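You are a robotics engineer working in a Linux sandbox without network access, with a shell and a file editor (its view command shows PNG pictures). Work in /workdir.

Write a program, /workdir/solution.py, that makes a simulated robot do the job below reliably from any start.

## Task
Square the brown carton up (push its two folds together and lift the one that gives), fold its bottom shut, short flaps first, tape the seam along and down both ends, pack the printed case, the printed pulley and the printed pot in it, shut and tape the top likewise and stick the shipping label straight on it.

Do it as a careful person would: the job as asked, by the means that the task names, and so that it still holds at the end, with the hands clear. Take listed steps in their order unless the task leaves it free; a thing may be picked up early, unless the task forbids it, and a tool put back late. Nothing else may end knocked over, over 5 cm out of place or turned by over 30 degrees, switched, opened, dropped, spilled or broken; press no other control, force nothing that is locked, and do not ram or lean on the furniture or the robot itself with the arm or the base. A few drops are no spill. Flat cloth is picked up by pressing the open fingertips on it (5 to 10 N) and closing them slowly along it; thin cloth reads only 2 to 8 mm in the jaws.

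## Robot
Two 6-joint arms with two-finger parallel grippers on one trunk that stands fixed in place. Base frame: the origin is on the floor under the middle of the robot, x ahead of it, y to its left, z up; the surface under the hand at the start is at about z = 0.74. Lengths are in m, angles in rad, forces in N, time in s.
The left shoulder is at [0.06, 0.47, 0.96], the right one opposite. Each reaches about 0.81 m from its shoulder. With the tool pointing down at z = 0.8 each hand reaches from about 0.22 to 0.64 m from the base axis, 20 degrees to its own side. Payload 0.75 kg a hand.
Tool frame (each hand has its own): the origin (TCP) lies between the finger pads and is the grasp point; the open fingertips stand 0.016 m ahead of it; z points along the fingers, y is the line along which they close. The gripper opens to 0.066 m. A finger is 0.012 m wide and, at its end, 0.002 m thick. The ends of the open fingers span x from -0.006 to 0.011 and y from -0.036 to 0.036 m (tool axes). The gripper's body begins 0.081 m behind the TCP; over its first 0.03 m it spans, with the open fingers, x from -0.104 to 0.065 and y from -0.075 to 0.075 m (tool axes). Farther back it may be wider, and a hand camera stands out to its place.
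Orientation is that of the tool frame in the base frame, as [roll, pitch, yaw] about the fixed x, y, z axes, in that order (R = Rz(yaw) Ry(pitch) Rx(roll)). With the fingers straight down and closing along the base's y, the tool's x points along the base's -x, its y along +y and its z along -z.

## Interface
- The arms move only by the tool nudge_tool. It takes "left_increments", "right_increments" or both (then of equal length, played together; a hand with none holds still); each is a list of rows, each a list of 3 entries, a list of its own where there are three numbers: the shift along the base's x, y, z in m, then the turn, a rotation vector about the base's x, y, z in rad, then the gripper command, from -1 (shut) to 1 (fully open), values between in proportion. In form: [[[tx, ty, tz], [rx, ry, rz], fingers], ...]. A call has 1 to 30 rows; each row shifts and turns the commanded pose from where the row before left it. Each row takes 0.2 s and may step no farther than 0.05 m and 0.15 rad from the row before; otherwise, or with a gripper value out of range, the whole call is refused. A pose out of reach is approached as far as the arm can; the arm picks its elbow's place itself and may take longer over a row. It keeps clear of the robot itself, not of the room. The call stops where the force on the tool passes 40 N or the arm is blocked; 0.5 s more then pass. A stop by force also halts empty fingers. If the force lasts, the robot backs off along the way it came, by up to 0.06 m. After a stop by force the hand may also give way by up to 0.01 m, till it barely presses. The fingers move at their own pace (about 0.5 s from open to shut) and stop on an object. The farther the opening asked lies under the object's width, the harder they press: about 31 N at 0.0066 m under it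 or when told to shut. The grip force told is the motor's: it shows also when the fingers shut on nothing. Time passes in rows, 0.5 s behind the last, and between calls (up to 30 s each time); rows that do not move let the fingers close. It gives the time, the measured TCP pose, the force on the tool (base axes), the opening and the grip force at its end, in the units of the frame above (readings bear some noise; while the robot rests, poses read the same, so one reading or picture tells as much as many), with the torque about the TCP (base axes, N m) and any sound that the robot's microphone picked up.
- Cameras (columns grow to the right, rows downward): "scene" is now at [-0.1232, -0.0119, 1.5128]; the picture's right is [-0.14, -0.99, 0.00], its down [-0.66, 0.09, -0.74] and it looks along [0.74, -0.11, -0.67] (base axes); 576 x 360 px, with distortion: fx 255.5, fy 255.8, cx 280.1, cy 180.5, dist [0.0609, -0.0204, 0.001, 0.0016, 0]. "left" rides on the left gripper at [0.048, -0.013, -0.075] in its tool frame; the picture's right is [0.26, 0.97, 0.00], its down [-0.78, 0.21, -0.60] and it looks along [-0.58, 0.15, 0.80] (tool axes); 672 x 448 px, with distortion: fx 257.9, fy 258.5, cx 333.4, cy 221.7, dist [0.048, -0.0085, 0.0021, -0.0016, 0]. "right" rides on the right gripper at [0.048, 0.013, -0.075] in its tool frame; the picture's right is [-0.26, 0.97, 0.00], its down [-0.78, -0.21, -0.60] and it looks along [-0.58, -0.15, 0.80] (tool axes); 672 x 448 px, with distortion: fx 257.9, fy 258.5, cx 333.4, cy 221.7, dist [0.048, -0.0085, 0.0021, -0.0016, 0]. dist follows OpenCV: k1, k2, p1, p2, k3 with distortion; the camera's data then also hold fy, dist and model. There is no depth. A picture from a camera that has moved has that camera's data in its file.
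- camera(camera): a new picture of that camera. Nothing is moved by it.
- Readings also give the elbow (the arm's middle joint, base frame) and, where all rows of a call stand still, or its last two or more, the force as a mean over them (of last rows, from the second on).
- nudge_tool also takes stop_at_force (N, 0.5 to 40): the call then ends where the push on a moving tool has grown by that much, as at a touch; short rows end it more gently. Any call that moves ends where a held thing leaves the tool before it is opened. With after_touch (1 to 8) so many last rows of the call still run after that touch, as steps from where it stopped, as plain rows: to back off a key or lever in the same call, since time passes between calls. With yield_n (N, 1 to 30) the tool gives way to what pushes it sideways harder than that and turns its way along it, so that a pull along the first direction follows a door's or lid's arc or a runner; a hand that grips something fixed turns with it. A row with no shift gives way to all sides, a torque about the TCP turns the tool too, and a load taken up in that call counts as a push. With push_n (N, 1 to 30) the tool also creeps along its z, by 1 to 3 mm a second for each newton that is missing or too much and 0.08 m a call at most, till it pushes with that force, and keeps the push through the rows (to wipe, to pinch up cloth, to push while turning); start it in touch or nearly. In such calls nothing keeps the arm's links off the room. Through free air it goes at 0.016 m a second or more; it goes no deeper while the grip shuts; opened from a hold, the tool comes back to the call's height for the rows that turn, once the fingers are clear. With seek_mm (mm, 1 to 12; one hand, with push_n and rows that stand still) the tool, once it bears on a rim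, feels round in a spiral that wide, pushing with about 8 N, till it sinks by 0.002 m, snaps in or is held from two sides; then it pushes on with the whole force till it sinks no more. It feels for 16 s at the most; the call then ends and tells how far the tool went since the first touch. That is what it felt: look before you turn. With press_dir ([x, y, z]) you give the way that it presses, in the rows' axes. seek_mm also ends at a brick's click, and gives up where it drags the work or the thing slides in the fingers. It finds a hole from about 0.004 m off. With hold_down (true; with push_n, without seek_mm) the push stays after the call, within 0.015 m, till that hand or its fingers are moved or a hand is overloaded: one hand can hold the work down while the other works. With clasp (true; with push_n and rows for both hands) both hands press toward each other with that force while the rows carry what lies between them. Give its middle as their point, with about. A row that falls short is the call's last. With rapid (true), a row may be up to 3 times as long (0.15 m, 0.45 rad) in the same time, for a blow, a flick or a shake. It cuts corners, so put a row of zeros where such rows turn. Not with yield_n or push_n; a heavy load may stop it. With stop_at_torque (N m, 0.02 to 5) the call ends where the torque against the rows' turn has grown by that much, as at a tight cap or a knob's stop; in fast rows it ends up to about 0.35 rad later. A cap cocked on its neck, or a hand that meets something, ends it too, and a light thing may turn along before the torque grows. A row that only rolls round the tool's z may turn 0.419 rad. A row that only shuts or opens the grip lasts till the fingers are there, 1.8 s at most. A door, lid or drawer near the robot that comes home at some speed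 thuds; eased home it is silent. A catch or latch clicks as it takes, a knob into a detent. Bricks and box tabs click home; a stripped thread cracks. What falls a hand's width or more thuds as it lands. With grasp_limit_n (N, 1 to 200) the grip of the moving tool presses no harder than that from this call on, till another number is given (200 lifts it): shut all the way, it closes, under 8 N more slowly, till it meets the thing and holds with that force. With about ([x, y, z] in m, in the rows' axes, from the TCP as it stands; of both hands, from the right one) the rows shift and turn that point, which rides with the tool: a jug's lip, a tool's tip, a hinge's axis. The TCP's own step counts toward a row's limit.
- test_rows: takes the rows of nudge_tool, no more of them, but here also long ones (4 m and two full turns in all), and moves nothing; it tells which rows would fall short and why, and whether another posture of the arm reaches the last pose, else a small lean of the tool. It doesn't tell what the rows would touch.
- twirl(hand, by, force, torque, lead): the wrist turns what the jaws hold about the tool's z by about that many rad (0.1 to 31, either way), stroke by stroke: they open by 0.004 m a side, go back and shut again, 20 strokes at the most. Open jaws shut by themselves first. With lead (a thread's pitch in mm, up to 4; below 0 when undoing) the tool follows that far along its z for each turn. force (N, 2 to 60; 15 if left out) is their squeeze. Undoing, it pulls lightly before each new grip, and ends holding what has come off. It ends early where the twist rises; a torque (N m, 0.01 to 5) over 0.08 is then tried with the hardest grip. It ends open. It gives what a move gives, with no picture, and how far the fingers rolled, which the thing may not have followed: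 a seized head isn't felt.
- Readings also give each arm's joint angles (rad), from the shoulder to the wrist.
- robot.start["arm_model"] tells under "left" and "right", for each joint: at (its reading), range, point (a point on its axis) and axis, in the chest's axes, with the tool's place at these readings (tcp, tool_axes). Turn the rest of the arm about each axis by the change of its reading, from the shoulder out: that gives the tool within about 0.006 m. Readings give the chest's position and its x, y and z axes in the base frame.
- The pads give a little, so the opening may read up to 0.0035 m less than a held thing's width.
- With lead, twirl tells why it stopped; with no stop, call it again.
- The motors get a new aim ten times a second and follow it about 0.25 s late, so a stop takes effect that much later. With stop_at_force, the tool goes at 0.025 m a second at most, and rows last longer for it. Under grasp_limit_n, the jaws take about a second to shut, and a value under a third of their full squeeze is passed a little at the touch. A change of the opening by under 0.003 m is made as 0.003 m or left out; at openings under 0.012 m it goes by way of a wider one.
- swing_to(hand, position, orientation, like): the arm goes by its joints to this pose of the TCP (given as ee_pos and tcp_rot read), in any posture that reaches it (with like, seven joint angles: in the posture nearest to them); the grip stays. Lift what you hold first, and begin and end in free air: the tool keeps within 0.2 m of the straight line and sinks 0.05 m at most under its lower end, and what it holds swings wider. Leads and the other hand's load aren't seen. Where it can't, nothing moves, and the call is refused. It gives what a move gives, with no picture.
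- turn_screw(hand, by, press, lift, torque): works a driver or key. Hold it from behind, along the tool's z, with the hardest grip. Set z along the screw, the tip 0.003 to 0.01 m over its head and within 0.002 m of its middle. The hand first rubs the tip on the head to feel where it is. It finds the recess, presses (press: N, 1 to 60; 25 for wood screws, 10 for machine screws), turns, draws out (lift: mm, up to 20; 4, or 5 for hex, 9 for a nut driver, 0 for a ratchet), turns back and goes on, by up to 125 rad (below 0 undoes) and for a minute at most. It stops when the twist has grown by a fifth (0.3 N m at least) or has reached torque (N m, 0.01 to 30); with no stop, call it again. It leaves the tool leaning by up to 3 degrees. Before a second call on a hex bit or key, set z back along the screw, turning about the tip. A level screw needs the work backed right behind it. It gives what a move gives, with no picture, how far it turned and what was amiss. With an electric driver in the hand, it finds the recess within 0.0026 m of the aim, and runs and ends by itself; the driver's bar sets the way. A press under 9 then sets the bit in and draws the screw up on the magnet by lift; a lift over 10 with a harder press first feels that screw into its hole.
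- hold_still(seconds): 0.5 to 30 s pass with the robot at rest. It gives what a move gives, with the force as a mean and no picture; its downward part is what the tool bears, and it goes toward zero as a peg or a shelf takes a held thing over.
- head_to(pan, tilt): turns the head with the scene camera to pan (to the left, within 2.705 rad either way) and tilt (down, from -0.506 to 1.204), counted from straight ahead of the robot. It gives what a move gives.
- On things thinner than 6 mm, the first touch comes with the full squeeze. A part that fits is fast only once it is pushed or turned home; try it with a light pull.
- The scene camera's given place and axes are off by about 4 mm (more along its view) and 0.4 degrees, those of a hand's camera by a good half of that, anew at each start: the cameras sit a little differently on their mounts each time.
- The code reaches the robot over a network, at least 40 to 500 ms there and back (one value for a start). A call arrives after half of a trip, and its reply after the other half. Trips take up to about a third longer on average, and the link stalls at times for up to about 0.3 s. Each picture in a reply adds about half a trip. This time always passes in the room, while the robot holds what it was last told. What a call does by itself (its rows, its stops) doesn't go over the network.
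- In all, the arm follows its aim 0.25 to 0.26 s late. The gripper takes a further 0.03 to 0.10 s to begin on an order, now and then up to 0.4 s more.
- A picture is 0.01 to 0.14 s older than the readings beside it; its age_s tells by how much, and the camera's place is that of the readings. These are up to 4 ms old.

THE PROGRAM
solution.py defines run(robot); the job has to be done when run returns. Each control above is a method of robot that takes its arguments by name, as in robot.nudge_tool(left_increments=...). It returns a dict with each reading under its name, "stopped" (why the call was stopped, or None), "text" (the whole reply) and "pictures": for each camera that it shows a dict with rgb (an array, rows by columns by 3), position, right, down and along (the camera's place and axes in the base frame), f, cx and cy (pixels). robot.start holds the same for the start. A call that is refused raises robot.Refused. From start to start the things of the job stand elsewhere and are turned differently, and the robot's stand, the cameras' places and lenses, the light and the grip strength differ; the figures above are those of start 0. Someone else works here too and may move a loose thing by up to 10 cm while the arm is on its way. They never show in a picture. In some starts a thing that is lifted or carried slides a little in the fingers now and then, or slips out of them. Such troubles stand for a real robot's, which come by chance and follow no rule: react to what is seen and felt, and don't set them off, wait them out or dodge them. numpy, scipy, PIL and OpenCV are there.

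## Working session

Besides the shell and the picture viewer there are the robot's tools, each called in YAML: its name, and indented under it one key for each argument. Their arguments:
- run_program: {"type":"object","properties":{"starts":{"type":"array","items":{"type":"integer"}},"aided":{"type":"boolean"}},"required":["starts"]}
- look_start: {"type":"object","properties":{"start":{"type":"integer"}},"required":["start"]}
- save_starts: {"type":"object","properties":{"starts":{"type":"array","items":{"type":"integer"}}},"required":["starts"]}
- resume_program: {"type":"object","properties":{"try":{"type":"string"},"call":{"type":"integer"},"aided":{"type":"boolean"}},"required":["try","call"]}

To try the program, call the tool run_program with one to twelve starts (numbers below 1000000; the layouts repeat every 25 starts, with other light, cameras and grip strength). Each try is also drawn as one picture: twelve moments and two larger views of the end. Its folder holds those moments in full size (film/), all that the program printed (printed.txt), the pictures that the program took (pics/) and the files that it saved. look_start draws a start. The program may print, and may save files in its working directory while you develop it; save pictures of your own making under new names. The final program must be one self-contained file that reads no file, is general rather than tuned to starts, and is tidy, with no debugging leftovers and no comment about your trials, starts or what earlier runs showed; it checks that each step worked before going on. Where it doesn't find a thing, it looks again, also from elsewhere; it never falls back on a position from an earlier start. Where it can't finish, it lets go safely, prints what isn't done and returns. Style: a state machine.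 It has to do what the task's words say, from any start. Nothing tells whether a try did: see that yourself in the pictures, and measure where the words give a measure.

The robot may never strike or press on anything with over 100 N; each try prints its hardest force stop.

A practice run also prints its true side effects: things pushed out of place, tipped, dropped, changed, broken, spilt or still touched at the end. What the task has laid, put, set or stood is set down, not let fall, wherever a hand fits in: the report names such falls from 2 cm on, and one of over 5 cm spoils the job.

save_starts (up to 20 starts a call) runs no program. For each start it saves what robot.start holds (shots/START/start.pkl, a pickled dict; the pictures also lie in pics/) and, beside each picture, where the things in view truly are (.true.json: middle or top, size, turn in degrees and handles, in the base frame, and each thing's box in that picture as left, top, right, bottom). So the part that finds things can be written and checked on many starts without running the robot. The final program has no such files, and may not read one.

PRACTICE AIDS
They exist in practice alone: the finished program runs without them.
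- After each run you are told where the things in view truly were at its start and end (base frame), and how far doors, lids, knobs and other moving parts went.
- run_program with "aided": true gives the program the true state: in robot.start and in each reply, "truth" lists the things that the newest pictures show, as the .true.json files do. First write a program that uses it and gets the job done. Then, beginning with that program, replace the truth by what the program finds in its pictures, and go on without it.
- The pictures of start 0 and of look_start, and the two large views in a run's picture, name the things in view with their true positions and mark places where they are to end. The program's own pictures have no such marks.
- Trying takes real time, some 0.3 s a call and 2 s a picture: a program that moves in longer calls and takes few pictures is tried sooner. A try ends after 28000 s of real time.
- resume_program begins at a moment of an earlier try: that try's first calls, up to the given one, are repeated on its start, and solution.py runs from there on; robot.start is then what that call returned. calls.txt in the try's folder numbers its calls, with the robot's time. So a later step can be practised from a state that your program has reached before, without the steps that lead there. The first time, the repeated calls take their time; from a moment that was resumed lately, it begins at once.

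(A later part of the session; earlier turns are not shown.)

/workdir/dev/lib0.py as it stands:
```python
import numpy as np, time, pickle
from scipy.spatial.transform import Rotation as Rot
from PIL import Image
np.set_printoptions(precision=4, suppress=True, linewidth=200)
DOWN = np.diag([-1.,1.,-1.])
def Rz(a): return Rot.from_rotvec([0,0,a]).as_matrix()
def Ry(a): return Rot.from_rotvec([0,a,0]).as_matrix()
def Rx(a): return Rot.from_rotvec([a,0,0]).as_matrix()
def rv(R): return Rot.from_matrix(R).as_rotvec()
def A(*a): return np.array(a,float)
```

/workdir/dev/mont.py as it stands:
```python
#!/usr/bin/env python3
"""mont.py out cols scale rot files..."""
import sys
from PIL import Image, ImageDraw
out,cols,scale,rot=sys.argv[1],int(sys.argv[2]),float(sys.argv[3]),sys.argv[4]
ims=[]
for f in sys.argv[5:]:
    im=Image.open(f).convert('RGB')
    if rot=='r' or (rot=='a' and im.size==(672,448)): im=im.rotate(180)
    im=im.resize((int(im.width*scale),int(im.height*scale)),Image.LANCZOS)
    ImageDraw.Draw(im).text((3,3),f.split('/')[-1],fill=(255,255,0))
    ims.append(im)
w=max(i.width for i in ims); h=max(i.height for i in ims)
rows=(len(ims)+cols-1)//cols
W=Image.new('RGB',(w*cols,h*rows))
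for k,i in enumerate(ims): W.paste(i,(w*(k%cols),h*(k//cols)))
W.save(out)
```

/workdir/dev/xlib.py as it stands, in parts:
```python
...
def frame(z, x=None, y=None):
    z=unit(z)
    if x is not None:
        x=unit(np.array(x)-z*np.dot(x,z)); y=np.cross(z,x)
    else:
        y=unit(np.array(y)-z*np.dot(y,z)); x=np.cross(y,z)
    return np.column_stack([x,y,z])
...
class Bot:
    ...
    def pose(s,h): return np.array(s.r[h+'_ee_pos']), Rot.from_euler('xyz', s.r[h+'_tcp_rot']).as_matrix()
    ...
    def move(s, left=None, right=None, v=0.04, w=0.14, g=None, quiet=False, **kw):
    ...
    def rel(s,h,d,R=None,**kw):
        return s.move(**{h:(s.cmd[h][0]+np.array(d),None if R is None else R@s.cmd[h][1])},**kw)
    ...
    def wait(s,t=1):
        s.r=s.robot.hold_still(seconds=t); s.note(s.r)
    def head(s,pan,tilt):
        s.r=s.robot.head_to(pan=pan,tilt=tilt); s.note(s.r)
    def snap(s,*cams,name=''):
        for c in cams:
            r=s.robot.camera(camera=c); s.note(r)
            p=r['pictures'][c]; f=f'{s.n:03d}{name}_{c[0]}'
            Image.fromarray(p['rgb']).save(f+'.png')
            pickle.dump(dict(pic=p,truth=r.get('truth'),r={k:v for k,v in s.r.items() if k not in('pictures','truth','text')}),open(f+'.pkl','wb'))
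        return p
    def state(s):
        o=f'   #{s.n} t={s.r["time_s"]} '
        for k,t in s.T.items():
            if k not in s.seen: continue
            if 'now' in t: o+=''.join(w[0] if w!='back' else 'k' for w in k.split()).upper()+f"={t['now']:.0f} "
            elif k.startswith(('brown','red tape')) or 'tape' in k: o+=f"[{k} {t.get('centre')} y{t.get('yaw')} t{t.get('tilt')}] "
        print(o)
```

View /tmp/a.png

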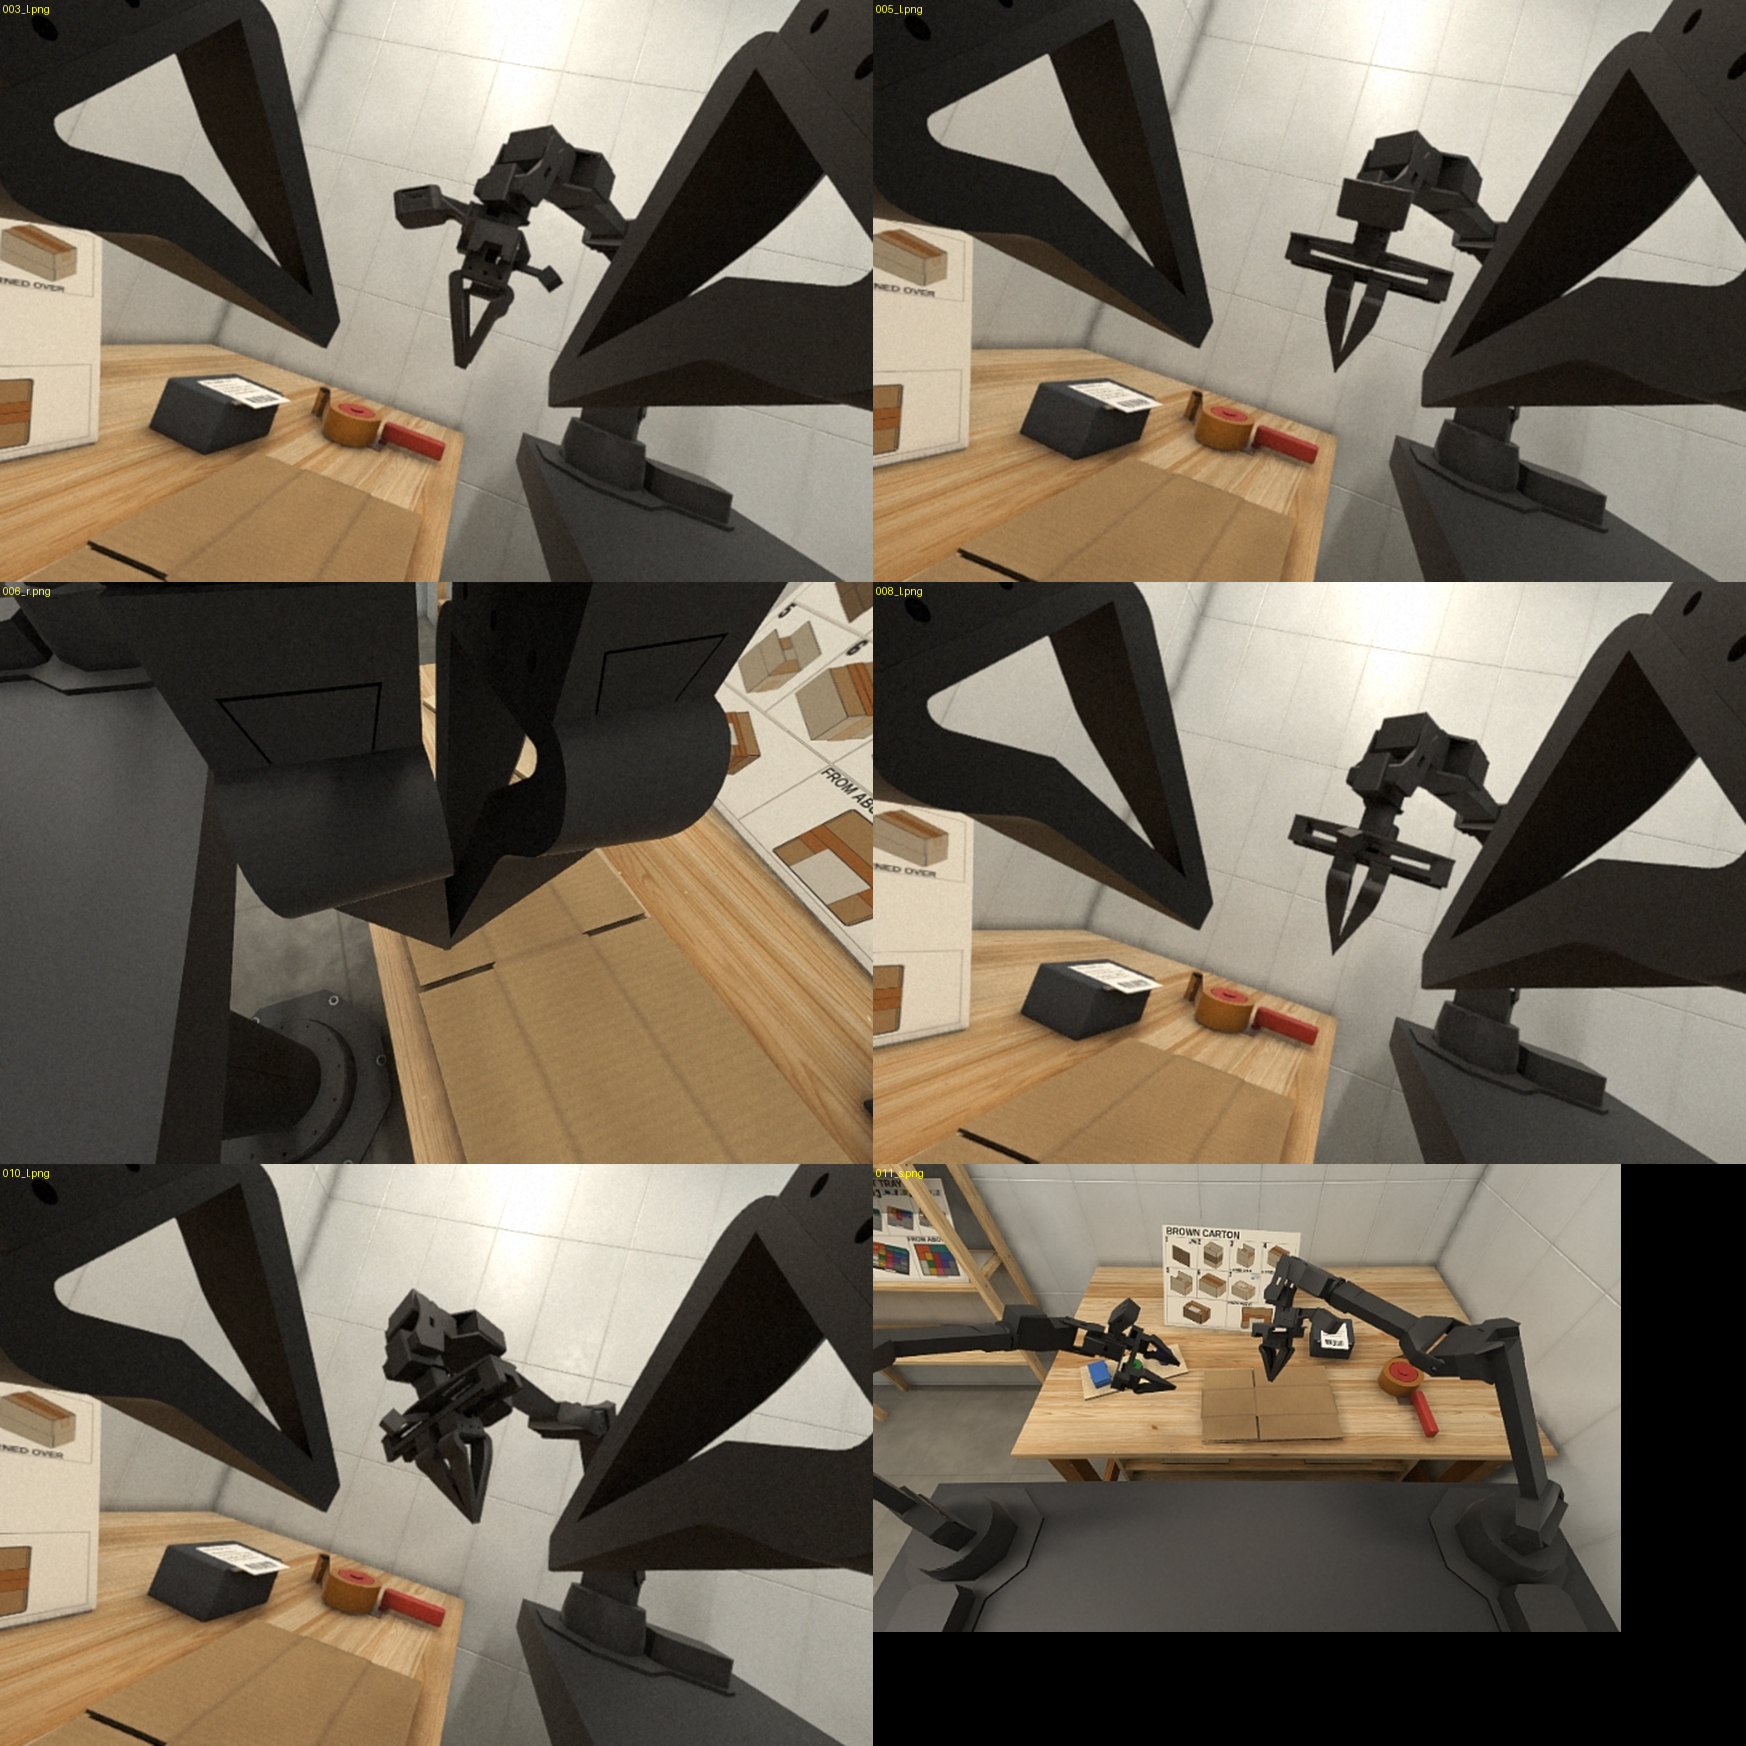

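```bash
cd /workdir; cat > solution.py <<'EOF'
exec(open('/workdir/dev/xlib.py').read())
def run(robot):
    b=Bot(robot)
    b.head(-0.1,0.85)
    c=A(*b.T['brown carton']['centre']); c[2]=0.74; a=rad(b.T['brown carton']['yaw'])
    u=A(np.cos(a),np.sin(a),0); v=np.cross(Z,u)
    b.v.update(c=c,u=u,v=v)
    def T(d,t): return frame(d*np.sin(t)-Z*np.cos(t), x=-d*np.cos(t)-Z*np.sin(t))
    RL=T(u,rad(45)); RR=T(-u,rad(10))
    tipL=RL@A(0.011,0,0.016); tipR=RR@A(-0.006,0,0.016)
    L0=c-0.11*u; R0=c+0.26*u
    b.move(left=(L0-0.03*u-tipL+0.08*Z,RL), right=(R0+0.02*u-tipR+0.08*Z,RR))
    b.move(left=(L0-0.03*u-tipL+0.01*Z,RL), right=(R0+0.02*u-tipR+0.01*Z,RR))
    b.move(left=(L0-0.03*u-tipL-0.012*Z,RL), right=(R0+0.02*u-tipR-0.012*Z,RR),v=0.01)
    b.snap('left','right','scene')
    b.move(left=(L0-0.005*u-tipL-0.012*Z,RL), right=(R0-0.0*u-tipR-0.010*Z,RR),v=0.01); b.state()
    b.move(right=(R0-0.012*u-tipR-0.008*Z,RR),v=0.01); b.state()
    b.snap('left','right')
    Hn=c+0.11*u
    for th in [10,20,35,50,70,90,105]:
        t=rad(th); r=0.135
        R=T(-u,rad(10+th*0.3))
        p=Hn+r*(np.cos(t)*u+np.sin(t)*Z)-R@A(-0.006,0,0.016)
        b.move(right=(p,R),v=0.012); b.state()
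        if th in (20,50,90): b.snap('scene')
    b.snap('left','right','scene')
    b.rel('right',0.08*u+0.02*Z); b.state(); b.wait(2); b.state()
    b.snap('scene')
EOF
```

```text
(no output)
```

run_program:
  starts: [1]
  aided: true

```text
start 1: the program ran to its end; ended at 30 s after 27 calls; force stops 2, the hardest at 40 N; side effects: carton left is still touched; carton right is still touched; picture: runs/007_start1/film.png
truly, at the start (base frame, m): brown carton middle [0.452, -0.015, 0.742], turned -88.0 degrees; printed case middle [0.542, 0.395, 0.763], turned -153.0 degrees; brown carton inside top [0.407, -0.016, 0.818], turned -88.0 degrees; printed pulley middle [0.576, 0.306, 0.764], turned -159.0 degrees; printed pot middle [0.609, 0.218, 0.769], turned -159.0 degrees; shipping label middle [0.654, -0.294, 0.815], turned -97.0 degrees; brown carton back bottom flap middle [0.368, -0.168, 0.751], turned to 0.0 degrees (shut 90.0, open 0.0); brown carton back wall middle [0.457, -0.165, 0.751], turned to 178.0 degrees (shut 90.0, open 0.0); brown carton front bottom flap middle [0.363, -0.018, 0.742], turned to 0.0 degrees (shut 90.0, open 0.0); brown carton left bottom flap middle [0.366, 0.017, 0.748], turned to 0.0 degrees (shut 90.0, open 0.0); brown carton left wall middle [0.451, 0.02, 0.748], turned to 2.0 degrees (shut 90.0, open 0.0); parts board middle [0.576, 0.306, 0.744], turned -159.0 degrees; brown carton back top flap middle [0.546, -0.162, 0.751], turned to 0.0 degrees (shut 90.0, open 0.0); brown carton left top flap middle [0.535, 0.023, 0.748], turned to 0.0 degrees (shut 90.0, open 0.0); brown carton front top flap middle [0.541, -0.012, 0.742], turned to 0.0 degrees (shut 90.0, open 0.0)
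truly, at the end (base frame, m): brown carton middle [0.458, 0.013, 0.756], turned -88.0 degrees; printed case middle [0.542, 0.395, 0.763], turned -153.0 degrees; printed pot middle [0.609, 0.218, 0.769], turned -159.0 degrees; brown carton right wall middle [0.464, -0.138, 0.835], turned to 49.6 degrees (shut 90.0, open 0.0); brown carton left wall middle [0.455, 0.083, 0.808], turned to 49.6 degrees (shut 90.0, open 0.0); brown carton right bottom flap middle [0.38, -0.141, 0.835], turned to 0.2 degrees (shut 90.0, open 0.0); brown carton left top flap middle [0.54, 0.087, 0.808], turned to 0.0 degrees (shut 90.0, open 0.0); brown carton back wall middle [0.461, -0.067, 0.886], turned to 130.4 degrees (shut 90.0, open 0.0); brown carton right top flap middle [0.549, -0.134, 0.835], turned to -0.0 degrees (shut 90.0, open 0.0); brown carton left bottom flap middle [0.37, 0.08, 0.808], turned to 0.0 degrees (shut 90.0, open 0.0); brown carton back bottom flap middle [0.373, -0.071, 0.886], turned to 0.0 degrees (shut 90.0, open 0.0); brown carton front top flap middle [0.547, 0.017, 0.756], turned to 0.1 degrees (shut 90.0, open 0.0); brown carton back top flap middle [0.55, -0.064, 0.886], turned to 0.0 degrees (shut 90.0, open 0.0); brown carton front bottom flap middle [0.369, 0.009, 0.757], turned to 1.1 degrees (shut 90.0, open 0.0); parts board middle [0.576, 0.306, 0.744], turned -159.0 degrees; label feeder middle [0.68, -0.297, 0.777], turned -97.0 degrees
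truly, parts that move: brown carton back bottom flap turns from 90 (shut) to 0 (open) degrees: 0 at the start, 0 to 0 on the way, 0 at the end; brown carton back wall turns from 90 (shut) to 0 (open) degrees: 178 at the start, 84 to 178 on the way, 130.4 at the end; brown carton front bottom flap turns from 90 (shut) to 0 (open) degrees: 0 at the start, 0 to 1.3 on the way, 1.1 at the end; brown carton left bottom flap turns from 90 (shut) to 0 (open) degrees: 0 at the start, 0 to 0 on the way, 0 at the end; brown carton left wall turns from 90 (shut) to 0 (open) degrees: 2 at the start, 2 to 96 on the way, 49.6 at the end; brown carton back top flap turns from 90 (shut) to 0 (open) degrees: 0 at the start, 0 to 0 on the way, 0 at the end; brown carton left top flap turns from 90 (shut) to 0 (open) degrees: 0 at the start, 0 to 0 on the way, 0 at the end; brown carton front top flap turns from 90 (shut) to 0 (open) degrees: 0 at the start, 0 to 0.1 on the way, 0.1 at the end
 e[  5. -17.  13.] a[ 0.  1. -2.] F[ -8. -15.  18.] w0.0655 0.1
   #9 t=10.5 [brown carton [0.452, -0.015, 0.742] y-88.0 t0] KBF=0 KW=178 FBF=0 LBF=0 LW=2 KTF=0 LTF=0 FTF=0 RW=2 RTF=-0 
#12 r [ 0.455 -0.278  0.766] e[ -6. -11. -11.] a[-1.  3. -1.] F[10. -4. -7.] w0.0661 0.1
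   #12 t=12.7 [brown carton [0.45, -0.008, 0.743] y-90.0 t1] KBF=0 KW=178 FBF=0 LBF=0 LW=2 KTF=0 LTF=0 FTF=0 RW=2 RBF=-0 
#13 r [ 0.456 -0.276  0.787] e[ -5. -14. -13.] a[-2.  4. -2.] F[ 4. -8. -5.] w0.0661 0.1
   #13 t=13.8 [brown carton [0.45, -0.009, 0.749] y-90.0 t4] KBF=0 KW=178 FBF=0 LBF=0 LW=2 KTF=0 LTF=0 FTF=0 RW=2 RBF=-0 
#15 r [ 0.458 -0.272  0.815] e[ -2. -26. -15.] a[-2.  4. -1.] F[  0. -18.  -2.] w0.0658 0.1
   #15 t=15.5 [brown carton [0.45, -0.007, 0.757] y-90.0 t8] KBF=0 KW=178 FBF=0 LBF=0 LW=2 KTF=0 LTF=0 FTF=0 RW=2 RBF=-0 
#16 r [ 0.463 -0.264  0.84 ] e[  4. -40. -15.] a[-4.  3. -1.] F[ -3. -29.   0.] w0.0658 0.0
   #16 t=16.9 [brown carton [0.454, -0.002, 0.765] y-89.0 t12] KBF=0 KW=178 FBF=0 LBF=0 LW=2 KTF=0 LTF=0 FTF=0 RW=2 RBF=-0 
  STOP stopped in row 4 (right hand): the force on the tool passed its limit at 40 N (the readings are from after the stop); the commanded pose is now the measured one
#18 r [ 0.478 -0.254  0.86 ] e[0. 0. 0.] a[0. 0. 0.] F[5. 1. 0.] w0.0661 0.1
  >> stops so far: 1, the hardest at 40 N
   #18 t=18.9 [brown carton [0.461, 0.007, 0.77] y-89.0 t15] KBF=0 KW=178 FBF=0 LBF=0 LW=2 KTF=0 LTF=0 FTF=0 RW=2 RBF=-0 
  STOP stopped in row 9 (right hand): the force on the tool passed its limit at 40 N (the readings are from after the stop); the commanded pose is now the measured one
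#19 r [ 0.481 -0.21   0.878] e[0. 0. 0.] a[0. 0. 0.] F[2. 1. 3.] w0.0661 0.0
  >> stops so far: 2, the hardest at 40 N
   #19 t=21.2 [brown carton [0.468, 0.013, 0.744] y-90.0 t1] KBF=0 KW=133 FBF=0 LBF=0 LW=47 KTF=0 LTF=0 FTF=0 RW=47 RBF=-0 
#21 r [ 0.465 -0.108  0.903] e[10. -3. 24.] a[ 2. -3. -1.] F[-4. -4.  6.] w0.0661 0.1
  >> stops so far: 2, the hardest at 40 N
   #21 t=24.0 [brown carton [0.456, 0.01, 0.742] y-90.0 t0] KBF=0 KW=84 FBF=1 LBF=0 LW=96 KTF=0 LTF=0 FTF=0 RW=96 RBF=-0 
#25 r [ 0.456 -0.185  0.884] e[ -2.  -0. -14.] a[-0.  2. -0.] F[10.  4. -4.] w0.0661 0.0
  >> stops so far: 2, the hardest at 40 N
   #25 t=26.5 [brown carton [0.458, 0.013, 0.757] y-88.0 t8] KBF=0 KW=130 FBF=1 LBF=0 LW=50 KTF=-0 LTF=0 FTF=0 RW=50 RTF=-0 RBF=0 
   #26 t=29.2 [brown carton [0.458, 0.013, 0.756] y-88.0 t8] KBF=0 KW=130 FBF=1 LBF=0 LW=50 KTF=0 LTF=0 FTF=0 RW=50 RTF=-0 RBF=0
```

```bash
cd /workdir/runs/007_start1; ../../dev/mont.py /tmp/a.png 3 0.9 a 0*.png
```

```text
(no output)
```

View /tmp/a.png

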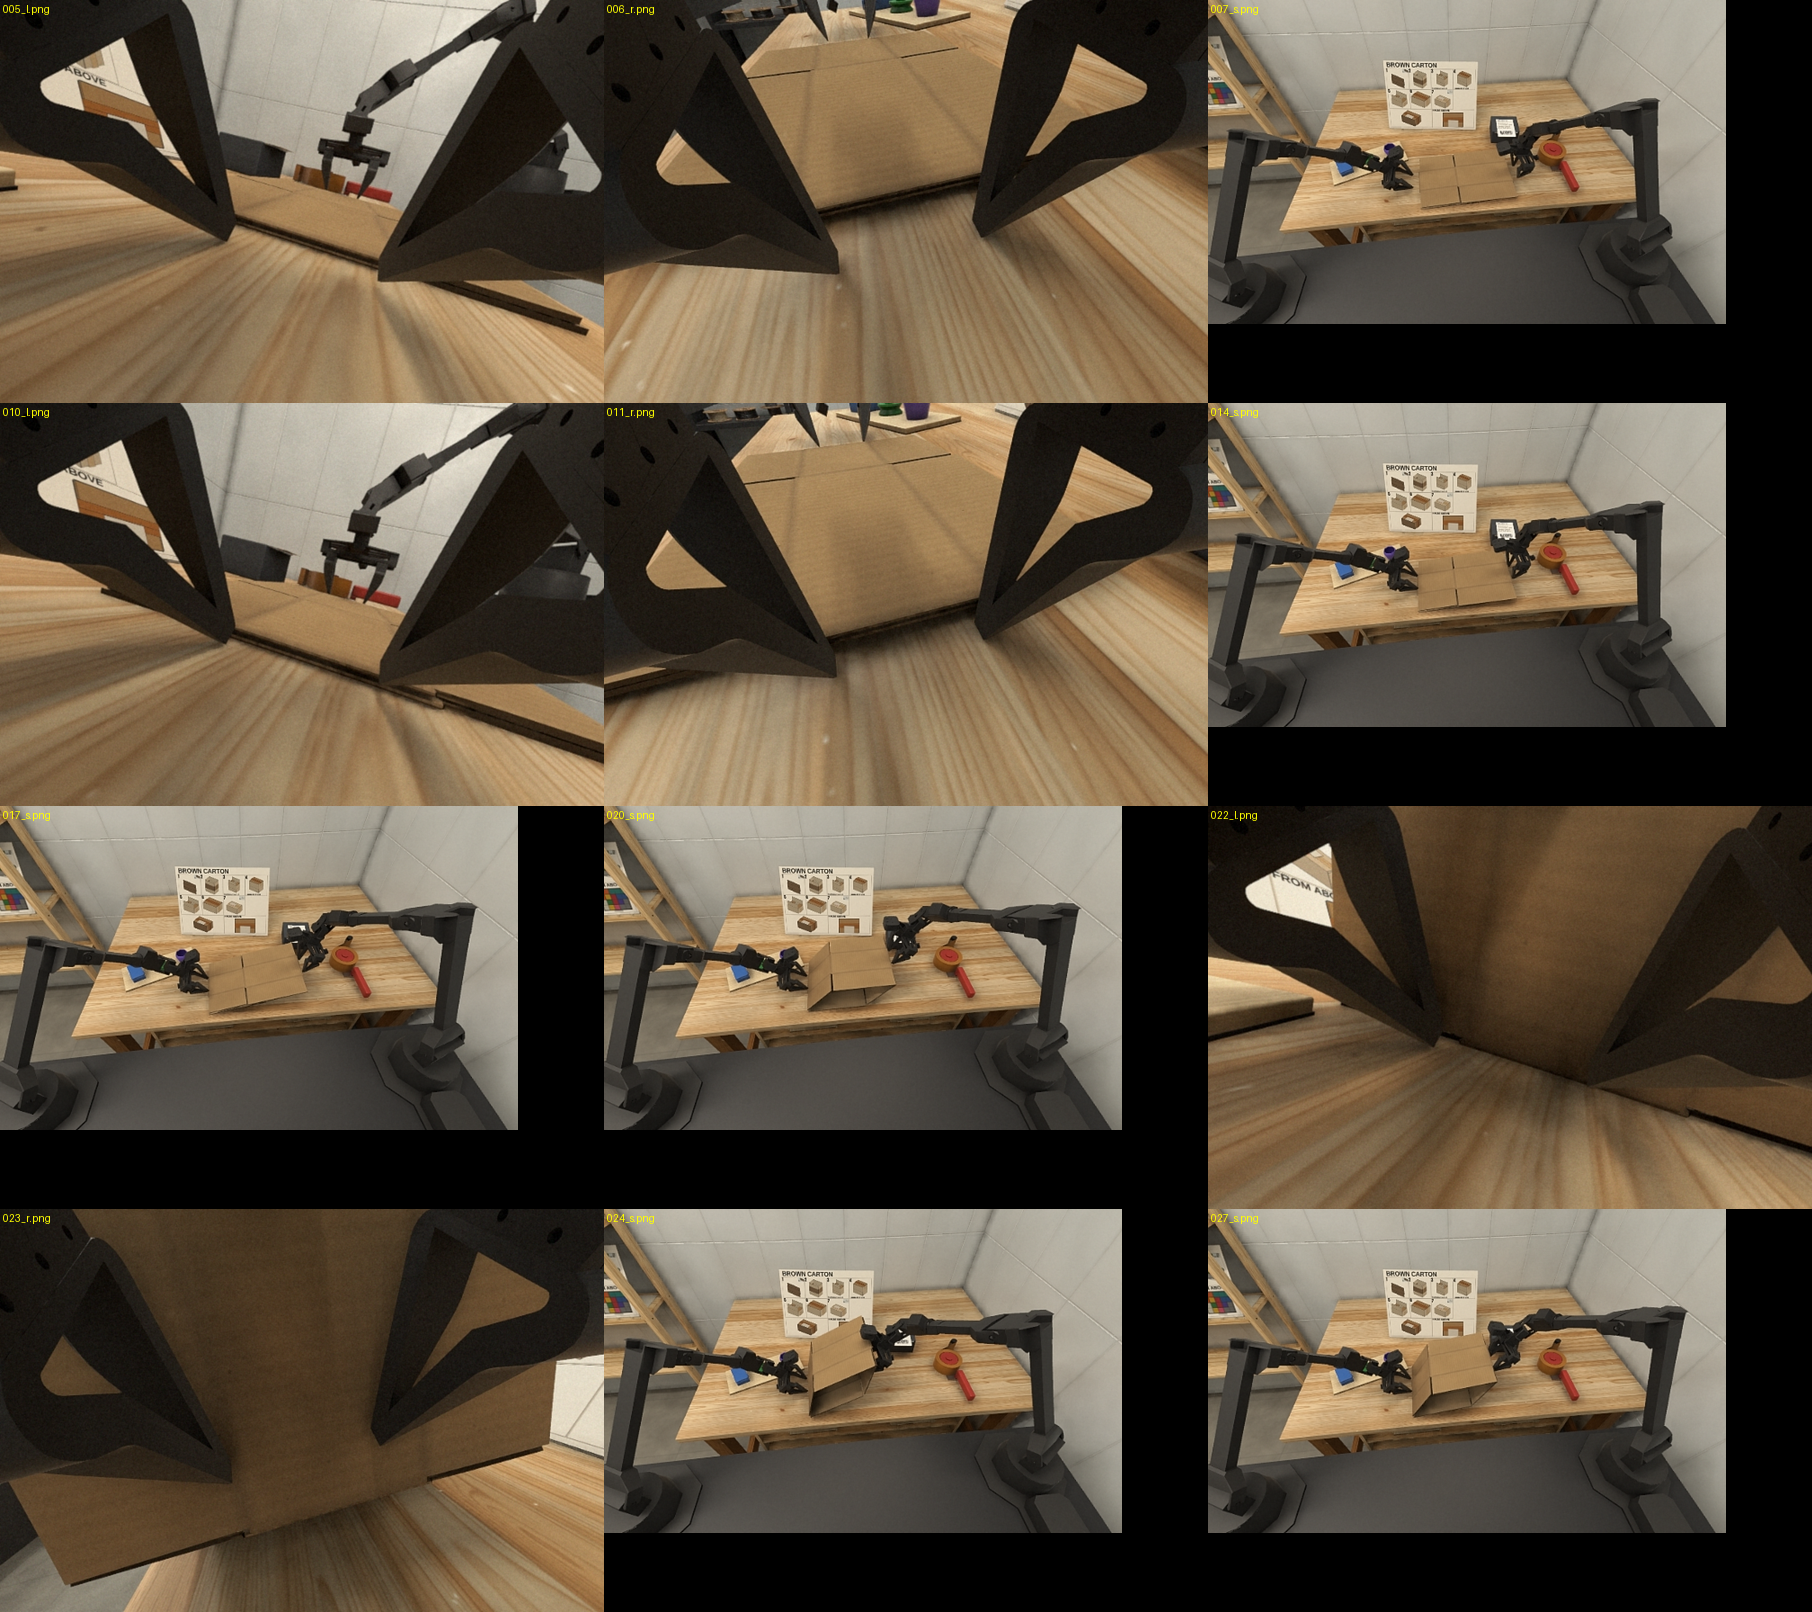

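```bash
cd /workdir; python3 - <<'EOF'
import pickle
d=pickle.load(open('runs/007_start1/state.pkl','rb'))
print([(k,pickle.loads(v)[4]['left wall']['now']) for k,v in d.items()])
T=pickle.loads(d[21])[4]
for k,t in T.items():
    if 'now' in t: print(k,t['centre'],t['pivot'],t['axis'],t['now'],t.get('handles'))
print(T['brown carton'],T['inside'])
EOF
cat >> dev/xlib.py <<'EOF'
def variant(n):
    import os
    for k in range(100):
        try:
            os.close(os.open(f'/tmp/var_{k}',os.O_CREAT|os.O_EXCL)); return k%n
        except FileExistsError: pass
def T(d,t): return frame(d*np.sin(t)-Z*np.cos(t), x=-d*np.cos(t)-Z*np.sin(t))
EOF
rm -f /tmp/var_*
cat > solution.py <<'EOF'
exec(open('/workdir/dev/xlib.py').read())
import os
def run(robot):
    b=Bot(robot)
    V=[(10,10,0.03),(25,25,0.03),(10,0,0.06),(45,25,0.03)]
    k=variant(len(V)); tl,tr,lift=V[k]; print('variant',V[k],os.getcwd())
    b.head(-0.1,0.85)
    c=A(*b.T['brown carton']['centre']); c[2]=0.74; a=rad(b.T['brown carton']['yaw'])
    u=A(np.cos(a),np.sin(a),0); v=np.cross(Z,u)
    b.v.update(c=c,u=u,v=v)
    RL=T(u,rad(tl)); RR=T(-u,rad(tr))
    tipL=RL@A(-0.006,0,0.016); tipR=RR@A(-0.006,0,0.016)
    L0=c-0.11*u; R0=c+0.26*u
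    b.move(left=(L0-0.02*u-tipL+0.08*Z,RL), right=(R0+0.02*u-tipR+0.08*Z,RR),quiet=True)
    b.move(left=(L0-0.02*u-tipL-0.012*Z,RL), right=(R0+0.02*u-tipR-0.012*Z,RR),v=0.02,quiet=True)
    b.move(left=(L0+0.012*u-tipL-0.012*Z,RL), right=(R0-0.012*u-tipR-0.010*Z,RR),v=0.01,quiet=True)
    def rep(): 
        print(np.round(b.r['left_ft_force']),np.round(b.r['right_ft_force']),b.T['left wall']['now'],b.T['brown carton']['tilt'], round((b.pose('right')[0]+tipR-b.pose('left')[0]-tipL)@u,4))
    rep()
    b.rel('right',(lift+0.02)*Z-0.005*u,v=0.01,quiet=True); rep()
    b.snap('left','right')
    for i in range(8):
        r=b.rel('right',-0.008*u,v=0.01,quiet=True); rep()
        if b.T['left wall']['now']>8 or r['stopped']: break
    b.snap('left','right')
EOF
```

```text
[(0, 2.0), (1, 2.0), (2, 2.0), (3, 2.0), (4, 2.0), (5, 2.0), (6, 2.0), (7, 2.0), (8, 2.0), (9, 2.0), (10, 2.0), (11, 2.0), (12, 2.0), (13, 2.0), (14, 2.0), (15, 2.0), (16, 2.1), (17, 2.1), (18, 2.0), (19, 47.0), (20, 46.7), (21, 96.0), (22, 92.7), (23, 64.3), (24, 50.6), (25, 49.6), (26, 49.6), (27, 49.6)]
back bottom flap [0.367, 0.026, 0.895] [0.405, 0.026, 0.895] [0.0, -1.0, 0.0] 0.0 [[0.337, -0.01, 0.895]]
back wall [0.456, 0.026, 0.895] [0.456, -0.084, 0.893] [-1.0, 0.0, 0.0] 84.0 None
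front bottom flap [0.367, 0.009, 0.743] [0.405, 0.009, 0.742] [0.0, 1.0, 0.0] 1.3 [[0.337, 0.045, 0.743]]
left bottom flap [0.37, 0.129, 0.818] [0.409, 0.129, 0.818] [0.0, 0.11, 0.99] 0.0 [[0.341, 0.132, 0.842]]
left wall [0.455, 0.13, 0.818] [0.455, 0.136, 0.893] [-1.0, 0.0, 0.0] 96.0 None
back top flap [0.545, 0.026, 0.895] [0.506, 0.026, 0.895] [0.0, 1.0, 0.0] 0.0 [[0.574, 0.026, 0.895]]
left top flap [0.54, 0.13, 0.818] [0.502, 0.13, 0.818] [0.0, -0.11, -0.99] 0.0 [[0.57, 0.13, 0.818]]
front top flap [0.545, 0.01, 0.742] [0.506, 0.01, 0.742] [0.0, -1.0, 0.0] 0.1 [[0.574, 0.01, 0.742]]
right wall [0.456, -0.094, 0.819] [0.456, -0.1, 0.744] [-1.0, 0.0, 0.0] 96.0 None
right top flap [0.543, -0.197, 0.744] [0.505, -0.198, 0.744] [0.03, -1.0, 0.03] -0.0 [[0.573, -0.196, 0.744]]
right bottom flap [0.371, -0.094, 0.819] [0.409, -0.094, 0.819] [0.0, -0.11, -0.99] -0.0 [[0.341, -0.097, 0.795]]
{'name': 'brown carton', 'centre': [0.456, 0.01, 0.742], 'size': [0.22, 0.101, 0.004], 'yaw': -90.0, 'tilt': 0, 'foot_top_z': [0.74, 0.744]} {'name': 'brown carton inside', 'top': [0.411, 0.01, 0.819], 'size': [0.208, 0.138], 'yaw': -90.0}
```

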